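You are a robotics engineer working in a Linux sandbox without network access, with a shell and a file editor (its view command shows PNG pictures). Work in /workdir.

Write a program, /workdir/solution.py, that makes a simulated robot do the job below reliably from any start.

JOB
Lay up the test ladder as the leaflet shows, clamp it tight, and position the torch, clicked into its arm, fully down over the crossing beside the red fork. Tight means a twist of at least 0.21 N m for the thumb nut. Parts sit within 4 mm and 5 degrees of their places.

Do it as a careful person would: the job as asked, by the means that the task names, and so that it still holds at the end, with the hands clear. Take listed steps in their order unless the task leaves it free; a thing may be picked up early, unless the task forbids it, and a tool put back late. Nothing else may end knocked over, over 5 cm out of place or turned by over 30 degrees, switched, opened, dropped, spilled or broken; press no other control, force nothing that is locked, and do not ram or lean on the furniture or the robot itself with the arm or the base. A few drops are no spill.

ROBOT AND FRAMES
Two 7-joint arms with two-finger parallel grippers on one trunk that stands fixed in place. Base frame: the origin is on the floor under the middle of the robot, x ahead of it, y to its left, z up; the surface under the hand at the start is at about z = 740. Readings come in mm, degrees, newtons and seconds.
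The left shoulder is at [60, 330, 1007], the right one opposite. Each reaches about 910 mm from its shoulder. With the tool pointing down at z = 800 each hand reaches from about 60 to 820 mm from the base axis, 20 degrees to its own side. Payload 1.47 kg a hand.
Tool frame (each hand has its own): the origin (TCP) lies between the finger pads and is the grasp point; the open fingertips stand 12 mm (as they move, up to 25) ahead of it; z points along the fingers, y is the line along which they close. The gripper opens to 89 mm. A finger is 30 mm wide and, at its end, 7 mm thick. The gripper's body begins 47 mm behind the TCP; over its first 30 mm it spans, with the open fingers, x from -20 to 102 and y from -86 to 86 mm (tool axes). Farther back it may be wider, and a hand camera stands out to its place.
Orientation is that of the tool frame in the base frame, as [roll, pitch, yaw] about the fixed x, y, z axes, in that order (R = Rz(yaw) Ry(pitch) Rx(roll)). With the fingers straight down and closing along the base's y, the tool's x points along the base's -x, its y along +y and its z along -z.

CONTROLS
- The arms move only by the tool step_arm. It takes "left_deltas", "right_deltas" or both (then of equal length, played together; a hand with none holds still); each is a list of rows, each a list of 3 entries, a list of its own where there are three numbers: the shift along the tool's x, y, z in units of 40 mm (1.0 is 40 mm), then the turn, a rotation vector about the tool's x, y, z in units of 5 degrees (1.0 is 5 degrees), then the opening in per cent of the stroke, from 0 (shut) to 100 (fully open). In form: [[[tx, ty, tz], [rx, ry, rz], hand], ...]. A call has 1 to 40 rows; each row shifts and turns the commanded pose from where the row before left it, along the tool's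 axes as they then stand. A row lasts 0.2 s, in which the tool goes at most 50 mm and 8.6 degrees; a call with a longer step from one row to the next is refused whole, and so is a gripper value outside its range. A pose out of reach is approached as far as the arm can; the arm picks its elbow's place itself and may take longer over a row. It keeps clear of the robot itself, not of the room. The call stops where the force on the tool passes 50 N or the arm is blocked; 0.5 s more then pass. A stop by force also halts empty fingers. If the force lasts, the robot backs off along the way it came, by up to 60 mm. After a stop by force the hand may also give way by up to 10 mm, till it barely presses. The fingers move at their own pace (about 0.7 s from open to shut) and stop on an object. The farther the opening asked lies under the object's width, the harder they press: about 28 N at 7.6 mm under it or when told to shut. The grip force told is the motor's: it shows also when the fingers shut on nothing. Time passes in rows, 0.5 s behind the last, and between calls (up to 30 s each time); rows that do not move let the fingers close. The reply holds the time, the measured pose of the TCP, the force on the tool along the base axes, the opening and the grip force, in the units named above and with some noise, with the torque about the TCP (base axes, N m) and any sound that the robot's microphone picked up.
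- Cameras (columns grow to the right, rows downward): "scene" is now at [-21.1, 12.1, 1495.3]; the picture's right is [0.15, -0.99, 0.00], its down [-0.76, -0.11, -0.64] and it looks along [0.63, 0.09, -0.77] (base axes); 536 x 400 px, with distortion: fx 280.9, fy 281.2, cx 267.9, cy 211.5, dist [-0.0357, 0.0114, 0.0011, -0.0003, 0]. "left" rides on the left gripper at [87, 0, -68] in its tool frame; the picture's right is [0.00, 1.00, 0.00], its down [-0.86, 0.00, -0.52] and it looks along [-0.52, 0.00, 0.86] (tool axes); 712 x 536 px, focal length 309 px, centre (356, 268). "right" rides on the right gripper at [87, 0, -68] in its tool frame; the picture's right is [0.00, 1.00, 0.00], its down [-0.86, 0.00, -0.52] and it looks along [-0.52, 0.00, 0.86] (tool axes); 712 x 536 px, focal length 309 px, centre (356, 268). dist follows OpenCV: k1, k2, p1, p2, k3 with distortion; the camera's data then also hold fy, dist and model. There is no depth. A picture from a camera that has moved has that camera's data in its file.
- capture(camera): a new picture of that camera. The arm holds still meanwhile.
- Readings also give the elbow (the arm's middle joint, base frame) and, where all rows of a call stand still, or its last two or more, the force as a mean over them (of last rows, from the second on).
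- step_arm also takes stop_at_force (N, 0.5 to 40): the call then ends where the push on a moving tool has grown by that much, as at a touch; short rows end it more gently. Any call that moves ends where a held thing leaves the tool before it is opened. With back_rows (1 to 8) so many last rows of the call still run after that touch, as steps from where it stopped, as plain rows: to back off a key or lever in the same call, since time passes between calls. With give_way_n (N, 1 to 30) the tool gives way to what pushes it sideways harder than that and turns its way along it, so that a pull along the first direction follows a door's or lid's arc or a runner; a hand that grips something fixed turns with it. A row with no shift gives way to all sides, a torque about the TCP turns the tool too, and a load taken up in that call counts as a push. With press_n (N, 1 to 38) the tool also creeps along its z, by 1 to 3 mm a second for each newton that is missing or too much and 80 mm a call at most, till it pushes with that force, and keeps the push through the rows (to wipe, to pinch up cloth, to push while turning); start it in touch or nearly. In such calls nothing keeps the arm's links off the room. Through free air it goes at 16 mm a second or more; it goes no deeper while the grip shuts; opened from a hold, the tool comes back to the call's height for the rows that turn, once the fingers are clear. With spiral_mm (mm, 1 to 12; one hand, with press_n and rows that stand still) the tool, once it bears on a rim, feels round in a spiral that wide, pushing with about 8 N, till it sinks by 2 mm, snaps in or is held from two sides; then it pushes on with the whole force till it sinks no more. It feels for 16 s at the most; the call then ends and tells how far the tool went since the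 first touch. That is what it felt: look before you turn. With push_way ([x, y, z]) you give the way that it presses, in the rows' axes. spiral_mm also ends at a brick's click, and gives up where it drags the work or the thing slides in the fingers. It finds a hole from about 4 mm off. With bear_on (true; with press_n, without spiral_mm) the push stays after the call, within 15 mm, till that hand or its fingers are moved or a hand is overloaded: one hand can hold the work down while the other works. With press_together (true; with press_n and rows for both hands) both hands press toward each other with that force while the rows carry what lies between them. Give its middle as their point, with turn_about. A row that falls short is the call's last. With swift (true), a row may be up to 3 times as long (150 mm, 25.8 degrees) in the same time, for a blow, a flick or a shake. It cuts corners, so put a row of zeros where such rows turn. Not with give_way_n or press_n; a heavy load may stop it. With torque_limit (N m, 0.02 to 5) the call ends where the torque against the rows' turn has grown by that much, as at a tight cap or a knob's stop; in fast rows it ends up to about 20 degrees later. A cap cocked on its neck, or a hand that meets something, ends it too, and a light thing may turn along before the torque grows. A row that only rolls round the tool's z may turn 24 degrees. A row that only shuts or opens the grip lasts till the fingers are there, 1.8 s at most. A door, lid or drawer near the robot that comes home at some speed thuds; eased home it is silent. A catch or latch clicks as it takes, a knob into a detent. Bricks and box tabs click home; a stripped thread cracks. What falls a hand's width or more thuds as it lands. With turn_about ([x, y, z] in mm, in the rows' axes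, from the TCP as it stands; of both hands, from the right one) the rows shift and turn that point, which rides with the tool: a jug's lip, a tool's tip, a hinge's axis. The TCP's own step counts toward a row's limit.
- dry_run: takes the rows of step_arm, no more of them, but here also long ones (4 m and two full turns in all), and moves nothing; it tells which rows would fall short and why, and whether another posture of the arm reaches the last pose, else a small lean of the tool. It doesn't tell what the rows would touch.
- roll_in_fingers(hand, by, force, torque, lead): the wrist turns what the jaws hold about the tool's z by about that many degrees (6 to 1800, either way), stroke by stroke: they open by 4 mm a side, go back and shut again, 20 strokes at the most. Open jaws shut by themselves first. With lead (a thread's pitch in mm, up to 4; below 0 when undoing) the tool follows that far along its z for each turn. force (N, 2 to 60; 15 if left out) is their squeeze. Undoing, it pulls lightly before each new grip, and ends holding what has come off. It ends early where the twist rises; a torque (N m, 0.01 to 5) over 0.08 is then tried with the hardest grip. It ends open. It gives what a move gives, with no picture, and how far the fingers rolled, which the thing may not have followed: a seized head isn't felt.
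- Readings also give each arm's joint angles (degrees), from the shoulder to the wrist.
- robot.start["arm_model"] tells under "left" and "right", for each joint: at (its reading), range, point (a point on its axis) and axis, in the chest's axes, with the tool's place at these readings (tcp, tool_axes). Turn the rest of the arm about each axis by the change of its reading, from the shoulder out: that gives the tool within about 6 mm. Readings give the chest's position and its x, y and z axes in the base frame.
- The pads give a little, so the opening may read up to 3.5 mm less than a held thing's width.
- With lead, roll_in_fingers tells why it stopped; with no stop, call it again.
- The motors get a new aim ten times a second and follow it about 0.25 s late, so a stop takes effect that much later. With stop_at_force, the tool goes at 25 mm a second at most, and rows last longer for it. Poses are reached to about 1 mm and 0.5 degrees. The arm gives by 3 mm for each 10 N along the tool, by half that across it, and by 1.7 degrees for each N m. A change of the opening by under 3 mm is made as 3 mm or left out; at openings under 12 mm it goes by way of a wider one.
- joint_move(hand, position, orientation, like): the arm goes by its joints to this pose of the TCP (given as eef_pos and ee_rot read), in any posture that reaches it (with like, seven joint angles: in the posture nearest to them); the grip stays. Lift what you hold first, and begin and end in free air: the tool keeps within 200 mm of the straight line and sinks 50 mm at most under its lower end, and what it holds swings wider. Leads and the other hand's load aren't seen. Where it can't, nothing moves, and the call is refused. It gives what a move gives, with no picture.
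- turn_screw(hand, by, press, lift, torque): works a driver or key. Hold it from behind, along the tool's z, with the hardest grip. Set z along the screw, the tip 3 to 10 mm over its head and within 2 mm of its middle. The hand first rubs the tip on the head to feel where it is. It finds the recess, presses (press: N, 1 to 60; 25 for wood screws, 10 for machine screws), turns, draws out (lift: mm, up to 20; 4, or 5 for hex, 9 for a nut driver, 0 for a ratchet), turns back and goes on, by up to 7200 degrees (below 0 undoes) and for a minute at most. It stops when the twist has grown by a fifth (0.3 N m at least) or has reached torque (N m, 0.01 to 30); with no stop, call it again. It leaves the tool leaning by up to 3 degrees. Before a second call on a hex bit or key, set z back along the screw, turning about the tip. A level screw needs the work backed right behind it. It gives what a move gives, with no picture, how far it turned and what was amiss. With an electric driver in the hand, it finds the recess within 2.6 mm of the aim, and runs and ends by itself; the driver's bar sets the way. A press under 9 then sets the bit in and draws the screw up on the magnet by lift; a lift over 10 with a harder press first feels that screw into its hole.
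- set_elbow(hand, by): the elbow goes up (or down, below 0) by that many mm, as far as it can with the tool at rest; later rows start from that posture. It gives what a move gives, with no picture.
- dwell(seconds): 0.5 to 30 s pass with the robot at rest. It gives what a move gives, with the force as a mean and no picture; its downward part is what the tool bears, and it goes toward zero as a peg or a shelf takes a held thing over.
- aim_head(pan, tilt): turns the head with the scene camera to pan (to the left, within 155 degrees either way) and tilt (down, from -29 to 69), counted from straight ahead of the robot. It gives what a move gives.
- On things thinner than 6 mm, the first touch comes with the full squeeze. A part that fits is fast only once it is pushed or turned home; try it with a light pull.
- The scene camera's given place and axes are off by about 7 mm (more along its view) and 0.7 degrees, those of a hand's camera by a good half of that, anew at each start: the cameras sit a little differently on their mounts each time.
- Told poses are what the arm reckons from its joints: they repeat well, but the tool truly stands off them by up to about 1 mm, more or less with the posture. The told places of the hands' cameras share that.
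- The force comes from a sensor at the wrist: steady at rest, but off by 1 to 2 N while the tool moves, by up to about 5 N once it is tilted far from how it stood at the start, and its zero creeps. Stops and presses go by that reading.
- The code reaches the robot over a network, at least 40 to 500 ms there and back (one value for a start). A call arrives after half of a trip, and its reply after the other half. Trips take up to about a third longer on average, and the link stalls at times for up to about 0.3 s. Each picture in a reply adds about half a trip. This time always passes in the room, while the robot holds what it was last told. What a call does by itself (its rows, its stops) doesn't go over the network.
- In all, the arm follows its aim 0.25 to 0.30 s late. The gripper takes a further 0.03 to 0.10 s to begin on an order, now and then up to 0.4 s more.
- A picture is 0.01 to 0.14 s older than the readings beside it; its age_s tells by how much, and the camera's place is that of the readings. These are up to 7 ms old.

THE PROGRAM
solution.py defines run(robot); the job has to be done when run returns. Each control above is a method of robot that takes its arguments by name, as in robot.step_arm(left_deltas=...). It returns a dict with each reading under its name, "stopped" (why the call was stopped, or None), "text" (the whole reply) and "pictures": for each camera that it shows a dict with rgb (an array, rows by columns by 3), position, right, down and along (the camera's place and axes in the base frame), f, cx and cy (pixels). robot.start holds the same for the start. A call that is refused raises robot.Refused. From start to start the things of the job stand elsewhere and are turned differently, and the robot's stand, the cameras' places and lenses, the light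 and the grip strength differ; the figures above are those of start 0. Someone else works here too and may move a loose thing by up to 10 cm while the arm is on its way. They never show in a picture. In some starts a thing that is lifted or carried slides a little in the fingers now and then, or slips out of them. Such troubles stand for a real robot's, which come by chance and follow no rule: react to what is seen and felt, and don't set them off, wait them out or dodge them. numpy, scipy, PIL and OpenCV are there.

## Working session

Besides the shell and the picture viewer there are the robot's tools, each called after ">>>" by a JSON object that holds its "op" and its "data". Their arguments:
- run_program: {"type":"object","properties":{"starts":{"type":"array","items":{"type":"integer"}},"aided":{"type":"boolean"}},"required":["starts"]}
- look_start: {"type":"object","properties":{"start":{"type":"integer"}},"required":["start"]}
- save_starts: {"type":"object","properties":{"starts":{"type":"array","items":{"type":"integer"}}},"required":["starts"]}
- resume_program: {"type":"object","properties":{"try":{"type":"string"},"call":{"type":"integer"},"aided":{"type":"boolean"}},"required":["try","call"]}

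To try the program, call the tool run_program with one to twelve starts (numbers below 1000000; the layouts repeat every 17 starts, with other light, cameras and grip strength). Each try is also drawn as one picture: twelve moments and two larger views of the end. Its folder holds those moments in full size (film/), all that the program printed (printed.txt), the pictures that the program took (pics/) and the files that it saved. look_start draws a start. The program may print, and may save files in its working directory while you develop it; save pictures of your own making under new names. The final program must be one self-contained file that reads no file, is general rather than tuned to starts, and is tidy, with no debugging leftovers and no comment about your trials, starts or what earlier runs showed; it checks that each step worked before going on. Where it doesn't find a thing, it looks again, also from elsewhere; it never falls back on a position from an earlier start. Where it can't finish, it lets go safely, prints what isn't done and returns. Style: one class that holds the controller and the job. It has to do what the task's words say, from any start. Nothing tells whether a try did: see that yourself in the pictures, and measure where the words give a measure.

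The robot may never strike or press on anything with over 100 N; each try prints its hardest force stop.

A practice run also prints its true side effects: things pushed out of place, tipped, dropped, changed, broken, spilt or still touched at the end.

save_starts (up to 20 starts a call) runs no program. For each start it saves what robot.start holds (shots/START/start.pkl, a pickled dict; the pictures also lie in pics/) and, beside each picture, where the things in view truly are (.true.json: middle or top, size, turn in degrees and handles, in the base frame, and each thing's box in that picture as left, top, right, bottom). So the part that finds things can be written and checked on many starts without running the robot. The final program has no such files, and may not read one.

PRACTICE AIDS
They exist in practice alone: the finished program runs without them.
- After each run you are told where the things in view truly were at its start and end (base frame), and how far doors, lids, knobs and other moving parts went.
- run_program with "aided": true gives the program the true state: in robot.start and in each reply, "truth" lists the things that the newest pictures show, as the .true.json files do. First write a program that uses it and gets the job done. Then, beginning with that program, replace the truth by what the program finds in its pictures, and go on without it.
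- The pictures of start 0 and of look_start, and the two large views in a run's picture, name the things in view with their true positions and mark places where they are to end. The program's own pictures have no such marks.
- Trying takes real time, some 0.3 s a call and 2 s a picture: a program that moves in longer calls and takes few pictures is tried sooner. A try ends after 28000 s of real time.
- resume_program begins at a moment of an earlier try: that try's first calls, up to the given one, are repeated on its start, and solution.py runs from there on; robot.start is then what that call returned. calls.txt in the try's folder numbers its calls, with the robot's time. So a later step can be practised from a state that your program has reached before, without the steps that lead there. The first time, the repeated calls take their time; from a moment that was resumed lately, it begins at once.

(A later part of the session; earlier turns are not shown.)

```bash
cd /workdir; cat src/h_handle.py src/i_job.py; cat devjob.py
```

```text
    # ------------------------------------------------------------ handling

    def holds(self, hand, width):
        return width - 4.5 < self.gap(hand) < width + 2.5

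    def let_go(self, hand, gap):
        """Open the fingers and draw them back."""
        self.load = None
        self.set_gap(hand, gap)
        self.feel(hand, raised(1.5, self.aim(hand)) @ shift(0, 0, -HOVER), 10)
        self.settle(hand)

    def hover(self, hand, stance):
        self.gaps[hand] = stance.gap
        self.travel(hand, raised(1.5, stance.tool) @ shift(0, 0, -HOVER), stance.tool)

    def grip(self, hand, stance, width):
        """Go in from hovering and shut the fingers on something of this width."""
        if self.feel(hand, stance.tool) < 3.5:
            self.set_gap(hand, 0)
        if self.gaps[hand] or not self.holds(hand, width):
            self.failures.append((hand, stance.tool))
            self.let_go(hand, stance.gap)
            raise RuntimeError("a grip missed")

    def approach(self, plan):
        """Measure the part from close by and hover over it; returns the plan made anew, or None."""
        hand, part, seat = plan.hand, plan.part, plan.part.seat
        views = [self.look_across(hand, part, plan.pick.tool)]
        self.hover(hand, plan.pick)
        if not self.confirm(part, views + [self.look(hand)]) or part.seat is not seat:
            return None
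        anew = self.plan(part, plan.goal, plan.final, [hand], plan.own and self.improvise(part, [hand]))
        if not anew:
            self.failures += [(hand, plan.pick.tool)] * 2
            return None
        ends = [raised(stance.lift, stance.tool) for stance in (anew.pick, anew.put)]
        if not self.route(hand, *ends, part.kind.width, self.world(part), Record(kind=part.kind, held=anew.held)):
            self.failures += [(hand, anew.pick.tool), (hand, anew.put.tool)]
            raise RuntimeError(f"there is no clear way for a {part.kind.name}")
        self.hover(hand, anew.pick)
        return anew

    def take(self, plan):
        hand, part = plan.hand, plan.part
        self.grip(hand, plan.pick, part.kind.width)
        held = plan.held.copy()
        held[[0, 2], 3] = apply(np.linalg.inv(self.pose(hand)), part.pose[:3, 3])[[0, 2]]
        self.forget(part)
        self.load = Record(part=part, kind=part.kind, held=held, plan=plan, returned=False)
        if self.feel(hand, raised(plan.pick.lift, self.aim(hand)), 15) > 4:
            self.failures.append((hand, plan.pick.tool))
            raise RuntimeError(f"a {part.kind.name} is stuck")

    def set_down(self, hand, stance, pose):
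        """Leave the load at this pose, and see where it has come to lie."""
        part = self.load.part
        part.pose, part.seat = pose, seat_near(part.kind, pose, TOLERANCE)[0]
        self.parts.append(part)
        self.let_go(hand, stance.gap)
        self.check(hand, part)

    def ease_in(self, hand, kind, tool, enough):
        """Help a part that bears on the rim of its seat to find its way in, till the tool is down to this height."""
        if kind in (PIN, NUT):
            return self.spiral(hand)
        axis, force = (X, 5) if kind is TORCH else ((tool @ self.load.held)[:3, 2], 9)
        for lengthwise, sideways in WIGGLE:
            goal, above = shift(*lengthwise * axis + sideways * np.cross(Z, axis)) @ tool, raised(4, self.aim(hand))
            stops = [above, raised(above[2, 3] - goal[2, 3], goal)]
            self.play(hand, self.path(hand, self.aim(hand), stops, 4.0), stop_at_force=12)
            self.feel(hand, raised(-1, goal), force)
            if self.pose(hand)[2, 3] < enough:
                break

    def deliver(self, plan):
        """Bring the load to its goal."""
        hand, kind = plan.hand, plan.part.kind
        tool = plan.put.tool @ plan.held @ np.linalg.inv(self.load.held)
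        self.travel(hand, raised(plan.put.lift, tool), plan.put.tool)
        self.feel(hand, raised(-1, tool))
        drop = (plan.put.tool @ plan.held - plan.goal)[2, 3]
        home, entered = (tool[2, 3] + max(2.5, leeway - drop) for leeway in (kind.leeway / 2, kind.leeway))
        if plan.final and self.pose(hand)[2, 3] > home:
            self.ease_in(hand, kind, tool, home)
        if plan.final and self.pose(hand)[2, 3] > entered + 1:
            self.failures.append((hand, plan.put.tool))
            self.feel(hand, raised(plan.put.lift, self.aim(hand)), 15)
            raise RuntimeError(f"a {kind.name} would not go into its seat")
        if plan.final and kind is TORCH:
            self.click_in(hand)
            self.set_down(hand, plan.put, raised(TORCH_UP - RING_UP, ring_pose(*self.setting, self.sunk)))
        else:
            self.set_down(hand, plan.put, plan.goal)

    def carry_out(self, plan):
        plan = self.approach(plan)
        if plan:
            self.take(plan)
            self.deliver(plan)

    def check(self, hand, part):
        """Measure a part that the hand has just left."""
        self.confirm(part, [self.look(hand), self.look_across(hand, part, self.pose(hand) @ shift(0, 0, HOVER))])

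    def put_back(self):
        """After a setback, take the load back to where it lay, or else straight down; if it is gone, note where."""
        load, hand, pick = self.load, self.load.plan.hand, self.load.plan.pick
        if not self.holds(hand, load.kind.width):
            self.clues.append((*apply(self.pose(hand), load.held[:3, 3])[:2], PLATE))
            self.inspected = None
            return self.let_go(hand, pick.gap)
        if not load.returned and np.linalg.norm((self.aim(hand) - pick.tool)[:2, 3]) > 5:
            load.returned = True
            self.travel(hand, raised(pick.lift, pick.tool), pick.tool)
        lowest = apply(self.aim(hand) @ load.held, load.kind.points)[:, 2].min()
        self.feel(hand, raised(BENCH - lowest - 1, self.aim(hand)), 7)
        self.set_down(hand, pick, self.pose(hand) @ load.held)

    # ------------------------------------------------------------ making room

    def work_on(self, parts, planner):
        """Carry out what the planner finds for these parts. Failing that, look for them anew, and then make room."""
        plan, doubted, self.doubted = planner(), self.doubted, False
        if plan:
            self.carry_out(plan)
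        elif doubted:
            self.make_room(parts, planner)
        else:
            self.doubted = True
            for part in parts:
                self.lose(part)

    def make_room(self, parts, planner):
        """Move what is in the way of these parts, or get them out into the open, by the gentlest means that will do."""
        def plucking(kinds=(PIN, NUT)):
            return first_of(self.plan_pluck(part) for part in parts if part.kind in kinds)

        def nudging(**manner):
            return first_of(self.plan_nudge(part, **manner) for part in parts + blockers)

        blockers = self.blockers(parts, planner)
        plan = (first_of(map(self.plan_aside, blockers)) or self.swing_aside(planner) or nudging(gripping=True)
                or plucking() or self.swing_aside(plucking) or nudging(gripping=False)
                or plucking(BENT) or nudging(gripping=False, anywhere=True))
        if not plan:
            raise RuntimeError(f"a {parts[0].kind.name} cannot be moved")
        if hasattr(plan, "way"):
            self.nudge(plan)
        else:
            self.carry_out(plan)

    def blockers(self, parts, planner):
        """The loose parts near these without which the planner would find a way: each alone, or else all together."""
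        def helps(*others):
            origins = [other.pose for other in others]
            for other in others:
                other.pose = raised(-500, other.pose)
            plan = planner()
            for other, origin in zip(others, origins):
                other.pose = origin
            return plan

        def looms(other):
            points = apply(other.pose, other.kind.points)
            reach = 80 + points[:, 2].max() - BENCH
            return (other.seat is None and not any(other is part for part in parts)
                    and clearance(points, solids, reach) < reach)

        solids = bundle([solid for part in parts for solid in placed(part.pose, part.kind.solids)])
        near = list(filter(looms, self.parts))
        return list(filter(helps, near)) or (near if len(near) > 1 and helps(*near) else [])

    def swing_aside(self, planner):
        """Set the stand so that the planner finds a way, and return that; None if no setting helps."""
        before = self.setting
        for setting in SPARE_SETTINGS:
            self.note_stand(setting, self.sunk)
            helps = planner()
            self.note_stand(before, self.sunk)
            if helps:
                self.set_stand(setting, 4)
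                return planner()
        return None

    def nudge(self, plan):
        """Slide a part along the bench; it is looked for afterwards."""
        hand, part = plan.hand, plan.part
        self.hover(hand, plan)
        self.failures.append((hand, plan.tool))
        part.pose = shift(*plan.way / 2) @ part.pose
        self.lose(part)
        if plan.gap:
            self.grip(hand, plan, part.kind.width)
            self.feel(hand, shift(*plan.way + 1.5 * Z) @ self.aim(hand), 12)
        elif self.feel(hand, raised(-5, plan.tool), 3) < 15:
            poses = self.path(hand, self.aim(hand), [shift(*plan.way) @ self.aim(hand)], 4.0)
            self.play(hand, poses, press_n=9 if part.kind in BENT else 4, push_way=self.down(hand))
            self.aims[hand] = self.told_pose(hand)
            self.feel(hand, raised(4, self.aim(hand)), 10)
        self.let_go(hand, plan.gap)

    # ------------------------------------------------------------ clamping

    def tighten(self, nut):
        """Screw down a nut that sits on its stud."""
        world, best = self.world(nut), None
        pose = shift(*nut.seat[:2, 3], nut.pose[2, 3])
        for hand, spin in product(self.hands, SPINS):
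            tool = pose @ spin @ NUT.grips[0]
            strokes = np.array([raised(height, tool) @ turn(Z, angle)
                                for height, angle in product((0, HOVER), range(-60, 61, 15))])
            cost = (60 * self.posture(hand, strokes).strain.max() + 5 * (hand in self.parked)
                    - min(self.rooms(hand, strokes, apply(shift(0, 0, -12), self.hand_points(NUT.gaps[0])), world)))
            if not best or cost < best.cost:
                best = Record(cost=cost, hand=hand, tool=tool, gap=NUT.gaps[0])
        hand, stopped = best.hand, None
        self.hover(hand, best)
        self.grip(hand, best, NUT.width)
        while not stopped and self.pose(hand)[2, 3] > best.tool[2, 3] - 11:
            stopped = self.call("roll_in_fingers", hand=hand, by=1800, lead=THREAD_PITCH, torque=NUT_TORQUE)
        self.aims[hand] = self.told_pose(hand)
        nut.pose = raised(self.pose(hand)[2, 3] - best.tool[2, 3], pose)
        self.let_go(hand, NUT.gaps[0])
        self.check(hand, nut)
        if "twist" not in (stopped or "") or nut.seat is None or nut.pose[2, 3] > nut.seat[2, 3] + 5:
            raise RuntimeError("a nut did not come tight")
        self.tight.append(nut.seat)

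    # ------------------------------------------------------------ the torch and its stand

    def note_stand(self, setting, sunk):
        self.setting, self.sunk = setting, float(np.clip(sunk, 0, CARRIAGE_TRAVEL))
        self.stand = stand_solids(*setting, self.sunk)

    def ring_offset(self, setting):
        """How far the ring is from where this setting would bring it."""
        return np.linalg.norm((ring_pose(*setting) - ring_pose(*self.setting))[:3, 3])

    def drag(self, setting, torch=None):
        """Swing the mast and slide the boom, by the ring or by the torch in it, which is pressed home if need be."""
        width, height = (TORCH.width, 46) if torch else (RING_WIDTH, -12)
        before, best, points = self.setting, None, self.hand_points(width + 17)
        count = int(max(abs(setting - before) / (3, 6))) + 2
        rings = np.array([ring_pose(*between, self.sunk) for between in np.linspace(before, setting, count)])
        worlds = []
        for end in (setting, before):
            self.note_stand(end, self.sunk)
            worlds.append(self.world(torch))
        for hand, flip, lean in product(self.hands, (0, 180), both_ways(15, 30)):
            tools = (rings @ shift(0, 0, height) @ turn(Y, 180 + lean) @ turn(Z, flip)
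                     @ shift(0, 0, 6 - fingertip(width)))
            arm = self.posture(hand, np.concatenate([tools, tools @ shift(0, 0, -HOVER)]))
            room = min(min(self.rooms(hand, tool, points, world)) for tool, world in zip(tools[[-1, 0], None], worlds))
            cost = 60 * arm.strain.max() + 0.3 * abs(lean) + 99 * (room < 2 or np.ptp(arm.roll) > 180)
            cost += self.taboo(hand, tools[0])
            if not best or cost < best.cost:
                best = Record(cost=cost, hand=hand, tool=tools[0], tools=tools, gap=width + 17)
        hand = best.hand
        self.hover(hand, best)
        self.grip(hand, best, width)
        stopped = self.play(hand, np.array([*best.tools[1:], best.tools[-1]]))
        if torch and not (self.clicked and self.sunk > CARRIAGE_TRAVEL - 2):
            self.press_home(hand)
        self.steer(hand, best.tools[-1])
        self.note_stand(stand_setting((self.pose(hand) @ np.linalg.inv(best.tool) @ rings[0])[:3, 3]), self.sunk)
        if torch:
            torch.pose = raised(TORCH_UP - RING_UP, ring_pose(*self.setting, self.sunk))
        self.let_go(hand, best.gap)
        if torch:
            self.check(hand, torch)
        if stopped:
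            raise RuntimeError(f"the stand would not move: {stopped}")

    def set_stand(self, setting, within=1.5):
        """Bring the empty ring to this setting."""
        for _ in range(5):
            place = [ring_pose(*self.setting, self.sunk)[:3, 3]]
            views = self.survey(place)
            if not (self.measure_ring(views) or self.measure_ring(self.survey(place, views))):
                raise RuntimeError("the torch ring was not found")
            if self.ring_offset(setting) < within:
                return
            self.drag(setting)
        raise RuntimeError("the stand could not be set")

    def click_in(self, hand):
        """Click the torch into the ring in which it stands, and lower it over the crossing."""
        here = self.pose(hand)
        self.press_home(hand)
        self.steer(hand, shift(*CROSSING - ring_pose(*self.setting)[:3, 3]) @ here)
        self.note_stand(stand_setting((ring_pose(*self.setting) + self.pose(hand) - here)[:3, 3]), self.sunk)

    def press_home(self, hand):
        """Press on the torch till the carriage is at its stop, and harder if it hasn't clicked yet."""
        for force in (17, 25, 33):
            self.feel(hand, raised(-70, self.aim(hand)), force)
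            if self.clicked:
                break
        self.note_stand(self.setting, CARRIAGE_TRAVEL)

    # ------------------------------------------------------------ the job

    def take_stock(self):
        """Find the jig, calibrate the cameras on it, and find the stand and the parts."""
        for hand in HANDS:
            self.raise_elbow(hand)
        self.find_jig()
        views = self.survey(SURVEY_PLACES, self.calibrate_hands())
        self.measure_ring(views)
        self.find_leaflet(views)
        self.detect(views)
        self.begun = True

    def advance(self, kind):
        """Make one move toward seating the parts of this kind. What lies in the ladder's way goes first."""
        astray = self.astray(kind)
        loose = [part for part in self.parts if part.kind is kind and part.seat is None and (kind is PIN or not astray)]
        if astray or loose:
            self.work_on(astray or loose, lambda: self.next_plan(kind, astray, loose))
        else:
            self.search_bench(kind)

    def torch(self):
        return next((part for part in self.parts if part.kind is TORCH), None)

    def torch_is_set(self):
        """Whether the torch was heard to click and is seen fully down over the crossing."""
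        torch = self.torch()
        if not (torch and self.clicked):
            return False
        offset = torch.pose[:3, 3] - (*CROSSING[:2], TORCH_UP - CARRIAGE_TRAVEL)
        return np.linalg.norm(offset[:2]) < 2 and offset[2] < 3

    def mount_torch(self):
        """Make one move toward setting the torch."""
        torch, setting = self.torch(), stand_setting(CROSSING)
        if not torch:
            return self.search_bench(TORCH)
        if in_ring(torch):
            self.note_stand(stand_setting(torch.pose[:3, 3]), TORCH_UP - torch.pose[2, 3])
            return self.drag(setting, torch)
        self.clicked = False
        self.set_stand(setting)
        goal = ring_pose(*self.setting, self.sunk)
        self.work_on([torch], lambda: self.plan(torch, goal, True) or self.plan_aside(torch, [goal]))

    def slack_nuts(self):
        return [part for part in self.parts if part.kind is NUT and not any(part.seat is seat for seat in self.tight)]

    def undone(self):
        """What the job still needs, in words."""
        needs = [f"{len(self.free_seats(kind))} x {kind.name} not in place"
                 for kind, _ in LAYERS if self.free_seats(kind)]
        return needs + ["nuts not tight"] * (len(self.tight) < 2) + ["torch not set"] * (not self.torch_is_set())

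    def step(self):
        """Do the next thing that the job needs."""
        kind = next((kind for kind, _ in LAYERS if self.free_seats(kind)), None)
        if not self.begun:
            self.take_stock()
        elif self.load:
            self.put_back()
        elif self.clues:
            self.search_near()
        elif (kind or self.slack_nuts()) and self.ring_offset(HOME_SETTING) > 20:
            self.set_stand(HOME_SETTING, 10)
        elif kind in (STRAP, NUT) and self.inspected is not kind:
            self.inspect()
            self.inspected = kind
        elif kind:
            self.advance(kind)
        elif self.slack_nuts():
            self.tighten(self.slack_nuts()[0])
        else:
            self.mount_torch()

    def attempt(self, action, *arguments):
        """Do something, and get over it if it fails."""
        try:
            action(*arguments)
        except (RuntimeError, self.robot.Refused) as trouble:
            print("Setback:", trouble)
            self.aims = {hand: self.told_pose(hand) for hand in HANDS}
            self.patience -= 1

    def run(self):
        for _ in range(MOST_STEPS):
            if self.undone() and self.patience > 0:
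                self.attempt(self.step)
        for _ in range(3):
            if self.load:
                self.attempt(self.put_back)
        for hand in HANDS:
            self.attempt(self.park, hand)
        print("Not done: " + "; ".join(self.undone()) if self.undone() else "The job is done.")


def run(robot):
    LadderJob(robot).run()
"""Development subclass: logs everything, keeps states for resuming."""
from dev import *
import os, gc
KN={k.name:k for k,_ in STOCK}
TN={'locating pin':PIN,'thumb nut':NUT,'ladder rung':RUNG,'long curved bar':LONG_BAR,'short curved bar':SHORT_BAR,'clamp strap':STRAP,'tacking torch':TORCH}
SEATS=[s for _,ss in LAYERS for s in ss]
def R(a,n=1): return np.round(np.asarray(a,float),n).tolist()
def mid(kind,pose):
    q=kind.points; return apply(pose,(q.min(0)+q.max(0))/2)
def P(part): return f"{part.kind.name}{R(part.pose[:3,3],0)}z{R(part.pose[:3,2],2)}{'S' if part.seat is not None else ''}"
def show(p):
    if not p: return 'None'
    f=lambda q:f"t{angle_between(q.tool[:3,2],-Z):.0f} g{q.gap:.0f} c{q.cost:.0f}"
    return f"{P(p.part)}{'' if p.final else ' ASIDE'}->{R(p.goal[:3,3],0)} {p.hand[0]} C{p.cost:.0f} [{f(p.pick)}] [{f(p.put)} d{(p.put.tool@p.held)[2,3]-p.goal[2,3]:.0f}]"
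SKIP=('evidence','undone','patience','robot','fixtures','skins','parts','tight','inspected','load','spy','meta')
def state(J):
    d={k:v for k,v in vars(J).items() if k not in SKIP}
    d['readings']={k:v for k,v in J.readings.items() if k not in('pictures','truth')}
    idx=lambda s:next((i for i,t in enumerate(SEATS) if t is s),None)
    d['_parts']=[({k:v for k,v in vars(p).items() if k not in('kind','seat')},p.kind.name,idx(p.seat)) for p in J.parts]
    d['_tight']=[idx(s) for s in J.tight]; d['_inspected']=getattr(J.inspected,'name',None)
    return d
def restore(J,d):
    vars(J).update({k:v for k,v in d.items() if k[0]!='_'})
    J.parts=[Record(**r,kind=KN[n],seat=None if i is None else SEATS[i]) for r,n,i in d['_parts']]
    J.tight=[SEATS[i] for i in d['_tight']]; J.inspected=KN.get(d['_inspected'])
def records(run):
    out=[]
    with open(f'/workdir/runs/{run}/meta.pkl','rb') as f:
        while True:
            try: out.append(pickle.load(f))
            except (EOFError,pickle.UnpicklingError): return out
class DevJob(LadderJob):
    resumed=False
    def __init__(self,spy):
        self.spy=spy; self.meta=open('meta.pkl','wb'); super().__init__(spy)
        self.keep('start',{k:v for k,v in spy.start.items() if k!='pictures'})
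    def keep(self,what,d): pickle.dump((what,self.spy.n,d),self.meta); self.meta.flush()
    def log(self,*a): self.spy.log(*a)
    def true(self,kind,pose,hand=None):
        T=self.spy.truth; L=T['things'] if isinstance(T,dict) else (T or [])
        inv=np.linalg.inv(self.jig[hand or self.spy.hand]); c=mid(kind,pose)
        C=[(apply(inv,np.array(t['centre'],float))-c,t) for t in L if TN.get(t['name']) is kind]
        if not C: return ''
        d,t=min(C,key=lambda x:np.linalg.norm(x[0])); return f"true-own {R(d)} tilt {t.get('tilt')} yaw {t.get('yaw')}"
    def look(self,hand):
        v=super().look(hand); self.spy.hand=hand; v.n=self.spy.n
        self.keep('view',dict(hand=hand,gap=v.gap,tool=v.tool,truth=self.spy.truth,load=self.load and (self.load.kind.name,self.load.held))); return v
    def calibrate(self,h,v,r):
        x=super().calibrate(h,v,r); self.log('cal',h,len(v),round(x,2),R(self.jig[h][:3,3]),R(turn_vector(self.jig[h]),2),R(self.mounts[h][:3,3]),R(turn_vector(self.mounts[h]),2)); return x
    def measure_ring(self,views):
        ok=super().measure_ring(views); self.log('ring',ok,R(self.setting),R(self.sunk),R(ring_pose(*self.setting)[:2,3])); return ok
    def route(self,*a,**k):
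        t=time.process_time(); s=super().route(*a,**k); t=time.process_time()-t
        if t>1.5 or not s: self.log('route',a[0],R(a[1][:3,3],0),R(a[2][:3,3],0),f'{t:.1f}s',s and len(s))
        return s
    def detect(self,views):
        old=list(self.parts); super().detect(views)
        self.log('detect',len(views),'views:',*[P(p)+f'{p.score:.2f}' for p in self.parts if not any(p is o for o in old)],'missing',{k.name:self.missing(k) for k,_ in STOCK if self.missing(k)})
    def measure(self,views,guesses,*l):
        self.spy.last=super().measure(views,guesses,*l); return self.spy.last
    def confirm(self,part,views,*a,**k):
        before=part.pose; self.spy.last=Record(score=9,pose=before); ok=super().confirm(part,views,*a,**k); f=self.spy.last
        self.log('confirm' if ok else 'NOT CONFIRMED',P(part),f'sc {f.score:.2f} moved {misplacement(part.kind,before,f.pose):.1f}',[v and v.n for v in views],self.true(part.kind,f.pose)); return ok
    def step(self):
        gc.collect(); self.keep('state',state(self)); self.log('STEP'); return super().step()
    def carry_out(self,plan):
        self.log('PLAN',show(plan)); return super().carry_out(plan)
    def take(self,plan):
        super().take(plan); self.log('took',show(plan),'gap',self.gap(plan.hand))
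    def travel(self,hand,*a):
        super().travel(hand,*a)
        if self.load and self.spy.peek:
            v=self.look(hand); L=self.load; self.log('in hand',self.true(L.kind,self.pose(hand)@L.held),'gap',self.gap(hand),'x',R(self.pose(hand)[:3,0],2))
    def feel(self,hand,goal,*a):
        h=super().feel(hand,goal,*a)
        if h>2.5: self.log('felt short',round(h,1),'at',R(self.pose(hand)[:3,3],0),'F',self.readings[hand+'_ft_force'])
        return h
    def ease_in(self,*a):
        h=self.pose(a[0])[2,3]-a[2][2,3]; super().ease_in(*a); self.log('EASED',round(h,1),'->',round(self.pose(a[0])[2,3]-a[2][2,3],1))
    def steer(self,hand,goal):
        a=self.pose(hand); super().steer(hand,goal); self.log('steered',R(a[:3,3]),'->',R(self.pose(hand)[:3,3]),'goal',R(goal[:2,3]),'aim',R(self.aim(hand)[:3,3]),self.readings[hand+'_ft_force'])
    def drag(self,*a):
        self.log('DRAG from',R(self.setting),R(a[0]),len(a)); super().drag(*a); self.log('dragged',R(self.setting))
    def improvise(self,*a):
        r=super().improvise(*a); self.log('IMPROVISE',P(a[0]),bool(r)); return r
    def lose(self,part):
        self.log('lose',P(part)); super().lose(part)
    def nudge(self,p):
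        self.log('NUDGE',P(p.part),'gap',p.gap,'way',R(p.way,0),p.hand,R(p.tool[:3,3],0),R(p.tool[:3,2],2)); super().nudge(p)
    def tighten(self,nut):
        self.log('TIGHTEN',P(nut)); super().tighten(nut)
    def attempt(self,action,*a):
        def logged(*a):
            try: action(*a)
            except (RuntimeError,self.robot.Refused) as e:
                self.log('SETBACK',e,'<',*[f.name for f in traceback.extract_tb(e.__traceback__)[::-1][:5]]); raise
        return super().attempt(logged,*a)
def main(robot,resume=None,peek=True,cls=DevJob,setbacks=12,until=None,steps=150):
    job.MOST_STEPS=steps
    job.MOST_SETBACKS=setbacks
    spy=Spy(robot); spy.peek=peek; spy.hand='left'
    if resume:
        rec=records(resume[0]); spy.start=next(d for w,n,d in rec if w=='start'); spy.n=resume[1]
    J=cls(spy)
    if until: J.undone=lambda:["x"]*bool(J.free_seats(KN[until]))
    if resume:
        restore(J,next(d for w,n,d in rec if w=='state' and n==resume[1])); J.begun=True
    try: J.run()
    except Exception:
        spy.log(traceback.format_exc()); print('CRASH',traceback.format_exc()[-300:])
    J.keep('state',state(J)); spy.log('END',[P(p) for p in J.parts if p.seat is None])
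```

```bash
cd /workdir; cat src/b1_view.py src/b2_colour.py; cat rp.py
```

```text
# ---------------------------------------------------------------- pictures

def make_view(picture):
    told = np.eye(4)
    told[:3] = np.column_stack([picture[key] for key in ("right", "down", "along", "position")])
    rgb = np.asarray(picture["rgb"])
    lens = np.array([[picture["f"], 0, picture["cx"]], [0, picture.get("fy", picture["f"]), picture["cy"]], [0, 0, 1]])
    if picture.get("dist") is not None:
        rgb = cv2.undistort(rgb, lens, np.asarray(picture["dist"], float))
    return Record(rgb=rgb, told=told, pose=told, focal=np.diag(lens)[:2], centre=lens[:2, 2] - 0.5, maps={})


def project(view, points):
    """Pixels and depths of points."""
    local = (points - view.pose[:3, 3]) @ view.pose[:3, :3]
    return local[..., :2] / np.maximum(local[..., 2:], 1.0) * view.focal + view.centre, local[..., 2]


def rays_through(view, pixels):
    """Rays of depth one."""
    flat = (pixels - view.centre) / view.focal
    return np.concatenate([flat, np.ones_like(flat[..., :1])], -1) @ view.pose[:3, :3].T


def sample(image, pixels, outside=0, blend=True):
    """The image's values at a two-dimensional array of pixels."""
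    return cv2.remap(image, np.clip(pixels, -9e3, 9e3).astype(np.float32), None,
                     cv2.INTER_LINEAR if blend else cv2.INTER_NEAREST, borderValue=[outside] * 4)


def render(view, solids):
    """Depth and tint of the solids in this view, at half its size."""
    height, width = view.rgb.shape[0] // 2, view.rgb.shape[1] // 2
    rays = rays_through(view, np.dstack(np.meshgrid(np.arange(width), np.arange(height))) * 2 + 0.5)
    depth, tint = np.full((height, width), 5e3, np.float32), np.full((height, width), OTHER, np.uint8)
    for solid in solids:
        pixels, depths = project(view, solid.corners)
        left, top = np.clip(pixels.min(0) / 2 - 1, 0, (width, height)).astype(int)
        right, bottom = np.clip(pixels.max(0) / 2 + 2, 0, (width, height)).astype(int)
        if depths.min() < 1 < depths.max():
            left, top, right, bottom = 0, 0, width, height
        window = np.s_[top:bottom, left:right]
        if depths.max() > 1 and depth[window].size:
            hits = hit_depths(view.pose[:3, 3], rays[window].reshape(-1, 3), solid).reshape(depth[window].shape)
            tint[window][hits < depth[window]] = solid.tint
            depth[window] = np.minimum(depth[window], hits)
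    return depth, tint


def hide_behind(view, solids):
    """Note in a view what these solids hide."""
    depth, tint = render(view, solids)
    view.tint = np.where(depth < view.depth + 5, tint, view.tint)
    view.depth = np.minimum(view.depth, cv2.erode(depth, np.ones((3, 3))))


def shades(rgb):
    """Brightness, redness and blueness on a logarithmic scale; the last two are measured against green."""
    red, green, blue = cv2.split(np.log(rgb.astype(np.float32) + 6))
    return green, red - green, blue - green


def outline(view, solids, spacing):
    """Points on the silhouette of convex solids, and the silhouette's outward normals there."""
    points, normals, hulls = [np.zeros((0, 3))], [np.zeros((0, 2))], []
    for solid in solids:
        pixels, depths = project(view, solid.corners)
        if depths.min() < 15:
            continue
        first = cv2.convexHull(pixels.astype(np.float32), returnPoints=False).ravel()
        second = np.roll(first, -1)
        sides = pixels[second] - pixels[first]
        lengths = np.maximum(np.linalg.norm(sides, axis=1), 1e-6)
        outward = sides[:, ::-1] * (1, -1) / lengths[:, None]
        ends = np.cumsum(lengths)
        marks = np.arange(spacing / 2, ends[-1], spacing)
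        side = np.searchsorted(ends, marks)
        back = ((ends[side] - marks) / lengths[side])[:, None]
        points.append(solid.corners[second[side]] * (1 - back) + solid.corners[first[side]] * back)
        normals.append(outward[side])
        hulls.append((outward, dot(outward, pixels[first])))
    points, normals = np.concatenate(points), np.concatenate(normals)
    beyond = project(view, points)[0] + normals
    free = np.ones(len(points), bool)
    for outward, offsets in hulls:
        free &= (beyond @ outward.T - offsets).max(1) > 0.3
    return points[free], normals[free]


def find_edges(view, solids, colour, reach, spacing, slack=2.0):
    """Where the picture shows the unhidden silhouette of the solids, within `reach` pixels of its place."""
    like, mute = likeness(view, colour)
    points, normals = outline(view, solids, spacing)
    pixels, depths = project(view, points)
    if len(points):
        probes = pixels[:, None] + normals[:, None] * np.array([-1.0, 3.0])[:, None]
        open_to_view = sample(view.depth, probes / 2 - 0.25, blend=False).min(1) > depths - 4
        open_to_view &= sample(mute, probes / 2 - 0.25, 1, blend=False)[:, 1] == 0
        points, normals, pixels = points[open_to_view], normals[open_to_view], pixels[open_to_view]
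    if not len(points):
        nothing = np.zeros(0)
        return Record(points=points, normals=normals, pixels=pixels, offsets=nothing, strength=nothing,
                      borne=nothing, due=nothing)
    steps = np.arange(-reach - 4, reach + 5)
    profiles = sample(like, pixels[:, None] + normals[:, None] * steps[:, None]).astype(np.float32) / 255
    kernel = np.array([[0.5, 1, 1, 0, -1, -1, -0.5]], np.float32) / 2.5
    drops = cv2.filter2D(profiles, -1, kernel)[:, 3:-3]
    best = 1 + np.argmax(drops[:, 1:-1] * (1 - 0.35 * (steps[4:-4] / reach) ** 2), 1)
    before, peak, after = (drops[np.arange(len(best)), best + k] for k in (-1, 0, 1))
    offsets = best - reach - 1 + np.clip((after - before) / np.maximum(4 * peak - 2 * before - 2 * after, 1e-3), -1, 1)
    strength = ramp(peak, 0.15, 0.6)
    in_shadow = (colour in ("dark", "black")) * ramp(profiles[:, reach + 1:reach + 8].min(1), 0.3, 0.7)
    return Record(points=points, normals=normals, pixels=pixels + normals * offsets[:, None], offsets=offsets,
                  strength=strength, borne=strength * np.exp(-(offsets / slack) ** 2), due=1 - 0.75 * in_shadow)


def match_jig(view):
    """The jig's rough pose in the base frame by the colours of plate, rail and bench, and how well they match."""
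    cell = 6.0
    xs, ys = np.arange(-100, 1200, cell), np.arange(-1100, 1100, cell)
    pixels = project(view, np.dstack([*np.meshgrid(xs, ys, indexing="ij"), np.full((len(xs), len(ys)), PLATE)]))[0]
    light, red, blue = shades(cv2.blur(view.rgb, (3, 3)))
    layers = np.dstack([0.3 * light, -(red + blue), 0.6 * (blue - red)])
    seen = sample(np.ones_like(light), pixels)[..., None]
    plan = sample(layers - np.median(layers, (0, 1)), pixels) * seen
    grid = np.dstack(np.meshgrid(*[np.arange(-45, 46) * cell] * 2, indexing="ij"))
    best = (-1.0, None)
    for yaw in range(-45, 46, 3):
        x, y = np.moveaxis(grid @ turn(Z, yaw)[:2, :2], 2, 0)
        pattern = np.zeros((*x.shape, 3), np.float32)
        pattern[:] = 0.0, 0.45, 0.05
        pattern[(x > -139) & (x < 91) & (abs(y) < 210)] = 0.12, 0.05, 0.0
        pattern[(x > 118) & (x < 160) & (y > -178) & (y < 202)] = -0.05, 0.15, 0.55
        known = (x > -185) & (x < 200) & (abs(y) < 235)
        pattern = (pattern - pattern[known].mean(0)) * known[..., None]
        scores = cv2.matchTemplate(plan, pattern, cv2.TM_CCORR) / np.sum(pattern ** 2)
        row, column = np.unravel_index(scores.argmax(), scores.shape)
        if scores.max() > best[0]:
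            best = float(scores.max()), shift(xs[row + 45], ys[column + 45], 0) @ turn(Z, yaw)
    return best


def match_leaflet(views):
    """Where behind the jig the leaflet's lower and side edges stand out most from the bench, and how much."""
    rim = [(y, 0, 0, 1) for y in range(-195, 196, 30)]
    rim += [(210 * side, up, -side, 0) for side in (1, -1) for up in range(15, 120, 17)]
    inner, outer = (apply(turn(Y, 30), np.array([(0, y + step * dy, up + step * dz) for y, up, dy, dz in rim]))
                    for step in (7.0, -7.0))
    outer[outer[:, 2] < 0] = outer[outer[:, 2] < 0] * Y - 8 * X
    places, best = np.array([(x, y, BENCH) for x, y in product(range(170, 330, 5), range(-90, 250, 7))]), (0.0, None)
    for yaw in range(-16, 17, 2):
        scores = np.zeros(len(places))
        for view in views:
            (paper, seen), (bench, also_seen) = (colour_at(view, "plate", places[:, None] + apply(turn(Z, yaw), points))
                                                 for points in (inner, outer))
            scores += np.sum((paper - bench) * seen * also_seen, 1)
        if scores.max() > best[0]:
            best = scores.max(), shift(*places[scores.argmax()]) @ turn(Z, yaw)
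    return best


def colour_balance(view):
    """By how much this picture's shades differ from those of bench and plate in neutral light; None if unseen."""
    layers = np.dstack(shades(view.rgb[::2, ::2]))
    offsets = np.concatenate([layers[view.tint == tint] - usual for tint, usual in USUAL_SHADES.items()])
    return np.median(offsets, 0) if len(offsets) > 4000 else None


def colour_maps(view):
    """For each colour: how like it each pixel is, and the fixtures that cannot be told from it."""
    light, red, blue = (layer - float(offset) for layer, offset in zip(shades(view.rgb), view.balance))
    on_plate = cv2.resize(view.bare[1], light.shape[::-1], interpolation=cv2.INTER_NEAREST) == GREY
    warmth, square = red + 0.35 * blue, np.ones((3, 3))
    grey = ramp(red, -0.25, -0.15) * ramp(red, 0.14, 0.04) * ramp(blue, -0.65, -0.45) * ramp(blue, 0.15, 0.05)
    relief = cv2.morphologyEx(cv2.GaussianBlur(light, (0, 0), 0.6), cv2.MORPH_GRADIENT, square)
    relief = cv2.erode(cv2.dilate(relief, square), square, iterations=2)
    ribbed = ramp(relief, 0.05, 0.13) * ramp(cv2.dilate(light, square, iterations=2), 4.8, 5.0)
    brass = ramp(0.2 * ramp(light, 5.2, 5.5) - blue, 0.3, 0.6) * ramp(warmth, 0.05, -0.06)
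    shade = cv2.morphologyEx(light, cv2.MORPH_CLOSE, np.ones((29, 29))) - light
    return {"plate": (ramp(red + blue, -0.42, -0.14), (GREY, BLUE, RED, DARK, STEEL, OTHER)),
            "rail": (ramp(blue, -0.1, 0.3), (GREY, BLUE, RED, DARK, STEEL, OTHER)),
            "hole": (ramp(shade, 0.12, 0.55), (GREEN, BLUE, RED, DARK, STEEL, OTHER)),
            "brass": (brass, (OTHER,)),
            "rust": (ramp(red, -0.1, 0.18) * ramp(warmth, -0.12, 0) * ramp(red, 0.6, 0.45), (OTHER,)),
            "dark": (grey * np.where(on_plate, ramp(light, 4.9, 4.45), 1), (DARK, STEEL, OTHER)),
            "silver": (grey * np.where(on_plate, ribbed, 1), (DARK, STEEL, OTHER)),
            "blue": (ramp(blue, -0.03, 0.25), (BLUE, OTHER)),
            "red": (np.maximum(ramp(warmth, 0.15, 0.5), brass), (RED,)),
            "black": (ramp(light, 4.75, 4.35) * ramp(abs(blue + 0.1), 0.45, 0.3) * ramp(red, 0.3, 0.15), (DARK, OTHER))}


def likeness(view, colour):
    """How like this colour each pixel is, and a half-size map of where known things make that meaningless."""
    if not view.maps:
        view.maps = {name: ((255 * like).astype(np.uint8), np.isin(np.arange(256), tints).astype(np.uint8))
                     for name, (like, tints) in colour_maps(view).items()}
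    like, mute = view.maps[colour]
    return like, cv2.LUT(view.tint, mute)


def colour_at(view, colour, points):
    """How like the colour the view shows a two-dimensional array of points, and which of them it tells about."""
    like, mute = likeness(view, colour)
    pixels, depths = project(view, points)
    seen = (sample(view.depth, pixels / 2 - 0.25, blend=False) > depths - 8) & (depths > 30)
    return sample(like, pixels) / 255, seen & (sample(mute, pixels / 2 - 0.25, 1, blend=False) == 0)


def support(edge_sets):
    """The share of the expected outline that the pictures bear out; little is due where dark borders on shadow."""
    return sum(edges.borne.sum() for edges in edge_sets) / (5 + sum(edges.due.sum() for edges in edge_sets))


def slide(views, kind, pose, span=70):
    """Shift a long part along itself to where it covers most of its colour; also tells how well it is covered."""
    half = int(kind.half)
    line = apply(pose, spine(kind, np.arange(-half - span, half + span + 1)))[None]
    likes, seen = np.array([colour_at(view, kind.colour, line) for view in views])[:, :, 0].transpose(1, 0, 2)
    gains, counts = (np.convolve(values.sum(0), np.ones(2 * half + 1), "valid")
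                     for values in ((likes - 0.5) * seen, seen))
    best = int(np.argmax(gains - 0.08 * np.abs(np.arange(-span, span + 1))))
    return pose @ along(kind, best - span), 0.5 + gains[best] / (counts[best] + 5)


def fit(views, kind, pose, reaches, spread=(15, 15, 15, 30, 30, 30)):
    """Move a part till its outline lies on the edges in the views, searching each of `reaches` (mm) in turn.

    `spread` tells how far it may shift along, and turn about, its own axes. Returns its pose and support.
    """
    moved, found = np.zeros(6), []
    for reach in reaches:
        solids, rows, offsets, weights, found = placed(pose, kind.shown), [], [], [], []
        for view in views:
            scale = view.focal[0] / max(project(view, pose[:3, 3])[1], 60.0)
            edges = find_edges(view, solids, kind.colour, int(np.clip(reach * scale, 3, 24)), kind.grain * scale,
                               max(2.0, 1.3 * scale))
            local = (edges.points - view.pose[:3, 3]) @ view.pose[:3, :3]
            rates = np.column_stack([edges.normals, -dot(edges.normals, local[:, :2] / local[:, 2:])])
            rates = (rates * view.focal[0] / local[:, 2:]) @ view.pose[:3, :3].T @ pose[:3, :3]
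            rows.append(np.hstack([rates, np.radians(np.cross(apply(np.linalg.inv(pose), edges.points), rates))]))
            offsets.append(edges.offsets)
            weights.append(np.column_stack([edges.strength, np.full(len(rates), max(0.8, reach * scale / 3))]))
            found.append(edges)
        rows, offsets, (strength, slack) = np.concatenate(rows), np.concatenate(offsets), np.concatenate(weights).T
        step, stiffness = np.zeros(6), 4 / np.square(spread)
        for _ in range(3):
            trust = strength / (1 + ((rows @ step - offsets) / slack) ** 2) / slack ** 2
            step = np.linalg.solve(rows.T * trust @ rows + np.diag(stiffness),
                                   rows.T * trust @ offsets - stiffness * moved)
        pose, moved = pose @ shift(*step[:3]) @ turn(step[3:]), moved + step
    return pose, support(found)


def wrong_side_up(views, pose):
    """How much the faces that a nut shows speak against this pose: its top is plain, its underside has a collar."""
    angles, radii = np.meshgrid(np.radians(np.arange(0, 360, 20)), np.arange(6.0, 12.1))
    votes = []
    for view in views:
        facing = dot(unit(view.pose[:3, 3] - pose[:3, 3]), pose[:3, 2])
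        heights = np.full_like(radii, 8.5 if facing > 0 else -5)
        face = apply(pose, np.dstack([radii * np.cos(angles), radii * np.sin(angles), heights]))
        like, seen = colour_at(view, "brass", face)
        if abs(facing) > 0.6 and np.mean(seen & (like > 0.5)) > 0.6:
            light = shades(sample(view.rgb, project(view, face)[0]))[0]
            steps = np.abs(light[2:] - light[:-2]).max(0)[(seen & (like > 0.5)).mean(0) > 0.7]
            rough = ramp(np.median(steps), 0.06, 0.14) if len(steps) else 0.5
            votes.append(rough if facing > 0 else 1 - rough)
    return np.mean(votes) if votes else 0.3


def best_views(views, point, count=3):
    """Those views that see the point from near by and from different sides."""
    seeing, chosen = [], []
    for view in views:
        pixel, depth = project(view, point)
        if depth > 40 and sample(view.depth, pixel[None, None] / 2 + NEIGHBOURS, blend=False).mean() > depth - 25:
            seeing.append((depth, view))
    while seeing and len(chosen) < count:
        rays = [point - view.pose[:3, 3] for view in chosen]
        costs = [depth + 4 * max([0] + [35 - angle_between(ray, point - view.pose[:3, 3]) for ray in rays])
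                 for depth, view in seeing]
        chosen.append(seeing.pop(int(np.argmin(costs)))[1])
    return chosen


def ground_plan(lift):
    """Points of a level grid over the bench, this high over bench, plate and rail."""
    xs, ys = np.meshgrid(np.arange(BENCH_X[0] - 15, 340, CELL), np.arange(-660, 660, CELL), indexing="ij")
    return np.dstack([xs, ys, ground_height(xs, ys) + lift])


def colour_plan(views, colour, ground):
    """How like the colour the views show each point of the ground plan; steep, near views count most."""
    total, weight = np.zeros((2, *ground.shape[:2]), np.float32)
    for view in views:
        like, seen = colour_at(view, colour, ground)
        distances = np.linalg.norm(ground - view.pose[:3, 3], axis=-1)
        share = seen * ((view.pose[2, 3] - ground[..., 2]) / distances) ** 6 * (250 / distances) ** 2
        total += share * like
        weight += share
    return total / (weight + 0.02)


def footprint_peaks(plan, kind, count):
    """Cells and headings at which the part, lying flat, covers most of its colour and has little of it beside it."""
    flat = apply(LYING, np.concatenate([skin([solid], 2) for solid in kind.shown]))[:, :2]
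    half = int(np.abs(flat).max() / CELL) + 5
    best, headings = np.zeros_like(plan), np.zeros_like(plan)
    for heading in kind.headings:
        cells = np.round(flat @ turn(Z, heading)[:2, :2].T / CELL).astype(int) + half
        inside = np.zeros((2 * half + 1,) * 2, np.float32)
        inside[cells[:, 0], cells[:, 1]] = 1
        beside = cv2.dilate(inside, np.ones((5, 5))) - cv2.dilate(inside, np.ones((3, 3)))
        pattern = inside / inside.sum() - 0.7 * beside / beside.sum()
        scores = cv2.filter2D(plan, -1, pattern, borderType=cv2.BORDER_CONSTANT)
        headings[scores > best], best = heading, np.maximum(best, scores)
    peaks = np.argwhere((best == cv2.dilate(best, np.ones((5, 5)))) & (best > 0.12))
    return [(tuple(cell), headings[tuple(cell)]) for cell in sorted(peaks, key=lambda cell: -best[tuple(cell)])[:count]]


def blob_peaks(plan, count):
    smooth = cv2.GaussianBlur(plan, (0, 0), 1.5) - 0.8 * cv2.GaussianBlur(plan, (0, 0), 6)
    peaks = np.argwhere((smooth == cv2.dilate(smooth, np.ones((7, 7)))) & (smooth > 0.07))
    return [tuple(cell) for cell in sorted(peaks, key=lambda cell: -smooth[tuple(cell)])[:count]]


def overlap(first, second):
    """The share of the first part that lies where the second is."""
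    tree = cKDTree(apply(second.pose, second.kind.points))
    gaps = tree.query(apply(first.pose, first.kind.points[::3]), distance_upper_bound=5)[0]
    return np.mean(gaps < 5)
"""Replay of recorded runs."""
from devjob import *
import json, glob
from PIL import Image
np.set_printoptions(suppress=True,linewidth=200,precision=2)
_cache={}
def recs(run):
    if run not in _cache: _cache[run]=records(run)
    return _cache[run]
def job_at(run,n,first=False):
    rec=recs(run); J=LadderJob(Record(start=next(d for w,k,d in rec if w=='start')))
    restore(J,next(d for w,k,d in rec if w=='state' and k==n) if first else [d for w,k,d in rec if w=='state' and k<=n][-1]); J.begun=True; return J
def view_at(J,run,n):
    d=next(d for w,k,d in recs(run) if w=='view' and k==n)
    if run+'p' not in _cache: _cache[run+'p']=[(f,json.load(open(f))) for f in sorted(glob.glob(f'/workdir/runs/{run}/pics/*.json'),key=lambda f:int(os.path.basename(f).split('_')[0])) if '/000_' not in f]
    order=[k for w,k,e in recs(run) if w=='view'].index(n); cam=apply(d['tool'],CAMERA)
    i=min(range(len(_cache[run+'p'])),key=lambda i:abs(i-order)+1000*(np.linalg.norm(_cache[run+'p'][i][1]['position']-cam)>12))
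    f,pic=_cache[run+'p'][i]; pic=dict(pic); assert np.linalg.norm(pic['position']-cam)<12
    pic['rgb']=np.array(Image.open(f[:-4]+'png').convert('RGB'))
    v=make_view(pic); v.hand,v.gap,v.tool,v.truth,v.n,v.load=d['hand'],d['gap'],d['tool'],d['truth'],n,d['load']
    return J.prepare(v)
def truths(J,v):
    L=v.truth['things'] if isinstance(v.truth,dict) else (v.truth or [])
    return [dict(t,c=apply(np.linalg.inv(J.jig[v.hand]),np.array(t['centre'],float)),kind=TN.get(t['name'])) for t in L if 'centre' in t]
def overlay(v,solids,colour=None):
    im=np.ascontiguousarray(v.rgb[...,::-1])
    if colour:
        like,mute=likeness(v,colour); im=np.dstack([like]*3); m=cv2.resize(mute,like.shape[::-1],interpolation=0)>0; im[m]=im[m]//2+np.uint8([90,0,0])
    if solids:
        for q in project(v,outline(v,solids,5)[0])[0]: cv2.circle(im,tuple(np.round(q).astype(int).tolist()),1,(255,0,255),-1)
    return im
def near_view(J,run,n): return view_at(J,run,min((k for w,k,d in recs(run) if w=='view'),key=lambda k:abs(k-n)))
```

```bash
cd /workdir; cat t31.py; echo ----; cat t33.py; echo ----; cat t34.py; echo ---; cat t35.py; echo; ls runs | tr '\n' ' ' | cut -c1-3000; df -h /workdir | tail -1
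```

```text
from rp import *
import re,sys,pickle
# collect the confirm events of long parts: run, call, kind, views, state
ev=[]
for run in sorted(os.listdir('runs')):
    if not re.match(r'03[2-37]_',run) or not os.path.exists(f'runs/{run}/log.txt'): continue
    for l in open(f'runs/{run}/log.txt'):
        m=re.match(r'\[(\d+) .*?\] (confirm|NOT CONFIRMED) (long bar|short bar|strap)(\[.*?\])z(\[.*?\])(S?) sc ([\d.\-]+) moved ([\d.]+) (\[.*?\]) (?:true-own (\[.*?\]) tilt (\S+))?',l)
        if m: ev.append((run,int(m[1]),m[2][0]=='c',m[3],m[6],float(m[7]),float(m[8]),eval(m[9]),m[10] and eval(m[10]),m[11]))
pickle.dump(ev,open('ev.pkl','wb'))
for k in ('long bar','short bar','strap'):
    s=[e for e in ev if e[3]==k and e[4]=='S']
    print(k,'seated',len(s),np.round(np.sort([e[5] for e in s]),2)[:22])
    print('  off:',[(e[0],e[1],e[2],e[5],e[8]) for e in s if e[8] and np.linalg.norm(e[8])>4.5])
    s=[e for e in ev if e[3]==k and e[4]!='S']
    print(k,'loose',len(s),'rejected',sum(not e[2] for e in s))
    print('  off:',*[(e[0][4:],e[1],e[5],e[8],e[9]) for e in s if e[2] and e[8] and np.linalg.norm(e[8])>4.5],sep='\n     ')
----
from rp import *
import pickle
ev=pickle.load(open('ev.pkl','rb'))
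A=[];B=[];C=[]
for e in [e for e in ev if e[3]=='short bar' and e[4]=='S' and e[5]>0.6][::2]:
    run=e[0]; J=job_at(run,e[1]); part=next(p for p in J.parts if p.kind is SHORT_BAR)
    part.pose=LAYERS[2][1][0]
    a=[];b=[]
    for v in J.cover([view_at(J,run,k) for k in e[7] if k],part):
        L=np.dstack([l-float(o) for l,o in zip(shades(cv2.GaussianBlur(v.rgb,(0,0),1.0)),v.balance)])
        d,t=render(v,placed(part.pose,SHORT_BAR.solids)); m=((d<v.depth+3)&(d<4e3)).astype(np.uint8)
        up=lambda x:cv2.resize(x.astype(np.uint8),L.shape[1::-1],interpolation=0)>0
        ins=up(cv2.erode(m,np.ones((3,3)))); out=up((cv2.dilate(m,np.ones((13,13)))-cv2.dilate(m,np.ones((5,5))))*cv2.erode((v.tint==GREY).astype(np.uint8),np.ones((3,3))))
        a.append(L[ins]); b.append(L[out&(L[...,0]<4.8)])
    a=np.concatenate(a); b=np.concatenate(b)
    print(run,'bar',np.percentile(a,[10,50,90],axis=0).T.round(2).tolist(),'shadow',np.percentile(b,[10,50,90],axis=0).T.round(2).tolist())
    A.append(a);B.append(b)
    _cache.clear() if False else None
A=np.concatenate(A);B=np.concatenate(B); np.savez('/tmp/ab.npz',A=A,B=B)
----
from rp import *
import time
J=job_at('033_start25',617,1); print([P(p) for p in J.parts if p.kind in BENT])
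t=time.time(); bar=next(p for p in J.parts if p.kind is LONG_BAR); print(R(bar.pose,2))
print([P(p) for p in J.astray(LONG_BAR)], J.can_take(bar))
print(show(J.next_plan(LONG_BAR,J.astray(LONG_BAR),[])),time.time()-t)
for n in (632,651,714,800):
    J=job_at('033_start30',n,1); t=time.time(); nut=[p for p in J.parts if p.kind is NUT and p.seat is None]; print([P(p) for p in nut])
    print(show(J.next_plan(NUT,[],nut)),time.time()-t)
---
from rp import *
import time
J=job_at('033_start31',230,1); pin=next(p for p in J.parts if p.kind is PIN and p.seat is None)
t=time.time(); B=J.blockers([pin],lambda:J.next_plan(PIN,[],[pin])); print([P(b) for b in B],time.time()-t)
print([show(J.plan_aside(b)) for b in B])

002_start0 003_start0 004_start1 005_start8 006_start8 007_start8 008_start8 009_start10 010_start10 011_start10 012_start10 013_start10 015_start13 016_start10 016_start13 016_start2 016_start4 016_start5 016_start6 017_start0 017_start1 017_start3 018_start1 018_start3 019_start1 019_start8 020_start0 020_start1 020_start2 020_start3 020_start4 020_start5 020_start6 020_start7 020_start8 021_start4 021_start5 022_start10 022_start11 022_start12 022_start13 022_start14 022_start15 022_start16 022_start6 022_start7 022_start9 023_start0 023_start10 023_start2 023_start9 024_start0 024_start10 024_start12 024_start2 024_start4 024_start5 024_start7 024_start9 025_start5 026_start5 027_start5 028_start1 028_start11 028_start13 028_start14 028_start15 028_start16 028_start3 028_start6 028_start8 029_start16 030_start3 031_start3 032_start17 032_start19 032_start20 032_start21 032_start22 032_start24 032_start26 032_start27 032_start29 032_start33 033_start18 033_start23 033_start25 033_start28 033_start30 033_start31 033_start32 033_start36 033_start37 033_start41 033_start43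 033_start50 034_start31 035_start25 036_start100 036_start101 036_start102 036_start103 036_start104 036_start105 036_start106 036_start107 036_start108 036_start109 036_start110 036_start111 037_start105 037_start111 037_start112 037_start113 037_start114 037_start115 037_start116 037_start122 037_start125 037_start128 037_start135 037_start139 
/dev/vda        252G  8.5G   73G  11% /
```

```bash
cd /workdir; cat pl.py; python3 pl.py 037_start125 690 720 230 | head -50; cat runs/037_start125/calls.txt | sed -n 695,712p | cut -c1-260
```

```text
import sys,re
for l in open(f'runs/{sys.argv[1]}/log.txt'):
    m=re.match(r'\[(\d+)',l)
    if m and int(sys.argv[2])<=int(m.group(1))<=int(sys.argv[3]) and 'STEP' not in l and not('as much as' in l and 'heard: None' in l):
        print(re.sub(r' t=\d+ cpu=\d+','',re.sub(r'\.0\b','',l.rstrip())).replace(', ',',').replace('true-own','T')[:int(sys.argv[4]) if len(sys.argv)>4 else 150])
[692] felt short 61.6 at [28,-112,998] F [0,0.6,-2.1]
[695] felt short 63.5 at [21,-112,1000] F [-0.2,0.7,0.6]
[698] felt short 62.8 at [25,-109,999] F [0.1,0.6,0.3]
[701] EASED 62.5 -> -1.3
[703] felt short 29.4 at [25,-116,896] F [0.8,1.7,-2.7]
[704]    step_arm stopped: stopped in row 8 (right hand): the force on the tool changed by as much as was asked; the commanded pose now lies on the row's line,as far along as the tool got heard: snap
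[705]    step_arm stopped: stopped in row 8 (right hand): the force on the tool passed its limit at 50 N (the readings are from after the stop); the commanded pose is now the measured one heard: None
[705] SETBACK the right hand was stopped: stopped in row 8 (right hand): the force on the tool passed its limit at 50 N (the readings are from after the stop); the commanded pose is now the measured one < feel feel press_home clic
[705] route right [29,-115,890] [-59,-546,782] 5.3s 4
[707]    step_arm stopped: stopped in row 5 (right hand): the force on the tool passed its limit at 81 N (the readings are from after the stop); the commanded pose is now the measured one heard: None
[707] SETBACK the right hand was stopped: stopped in row 5 (right hand): the force on the tool passed its limit at 81 N (the readings are from after the stop); the commanded pose is now the measured one < move travel travel put_ba
[709] felt short 44.7 at [-16,-139,895] F [0.7,0.3,-0.9]
[715] confirm torch[-20,-122,864]z[0,0,1] sc 0.81 moved 8.2 [712,715]
[715] DRAG from [73.9,51.9] [89.2,62.2] 2
695 1731.2 s step_arm
696 1732.9 s step_arm
697 1734.8 s step_arm
698 1736.8 s step_arm
699 1738.6 s step_arm
700 1740.5 s step_arm
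701 1747.7 s step_arm
702 1751.5 s step_arm
703 1753.2 s step_arm
704 1755.7 s step_arm
705 1758.2 s step_arm
706 1764.0 s dry_run
707 1766.1 s step_arm
708 1767.8 s step_arm
709 1770.0 s step_arm
710 1771.5 s step_arm
711 1775.0 s step_arm
712 1775.4 s capture
```

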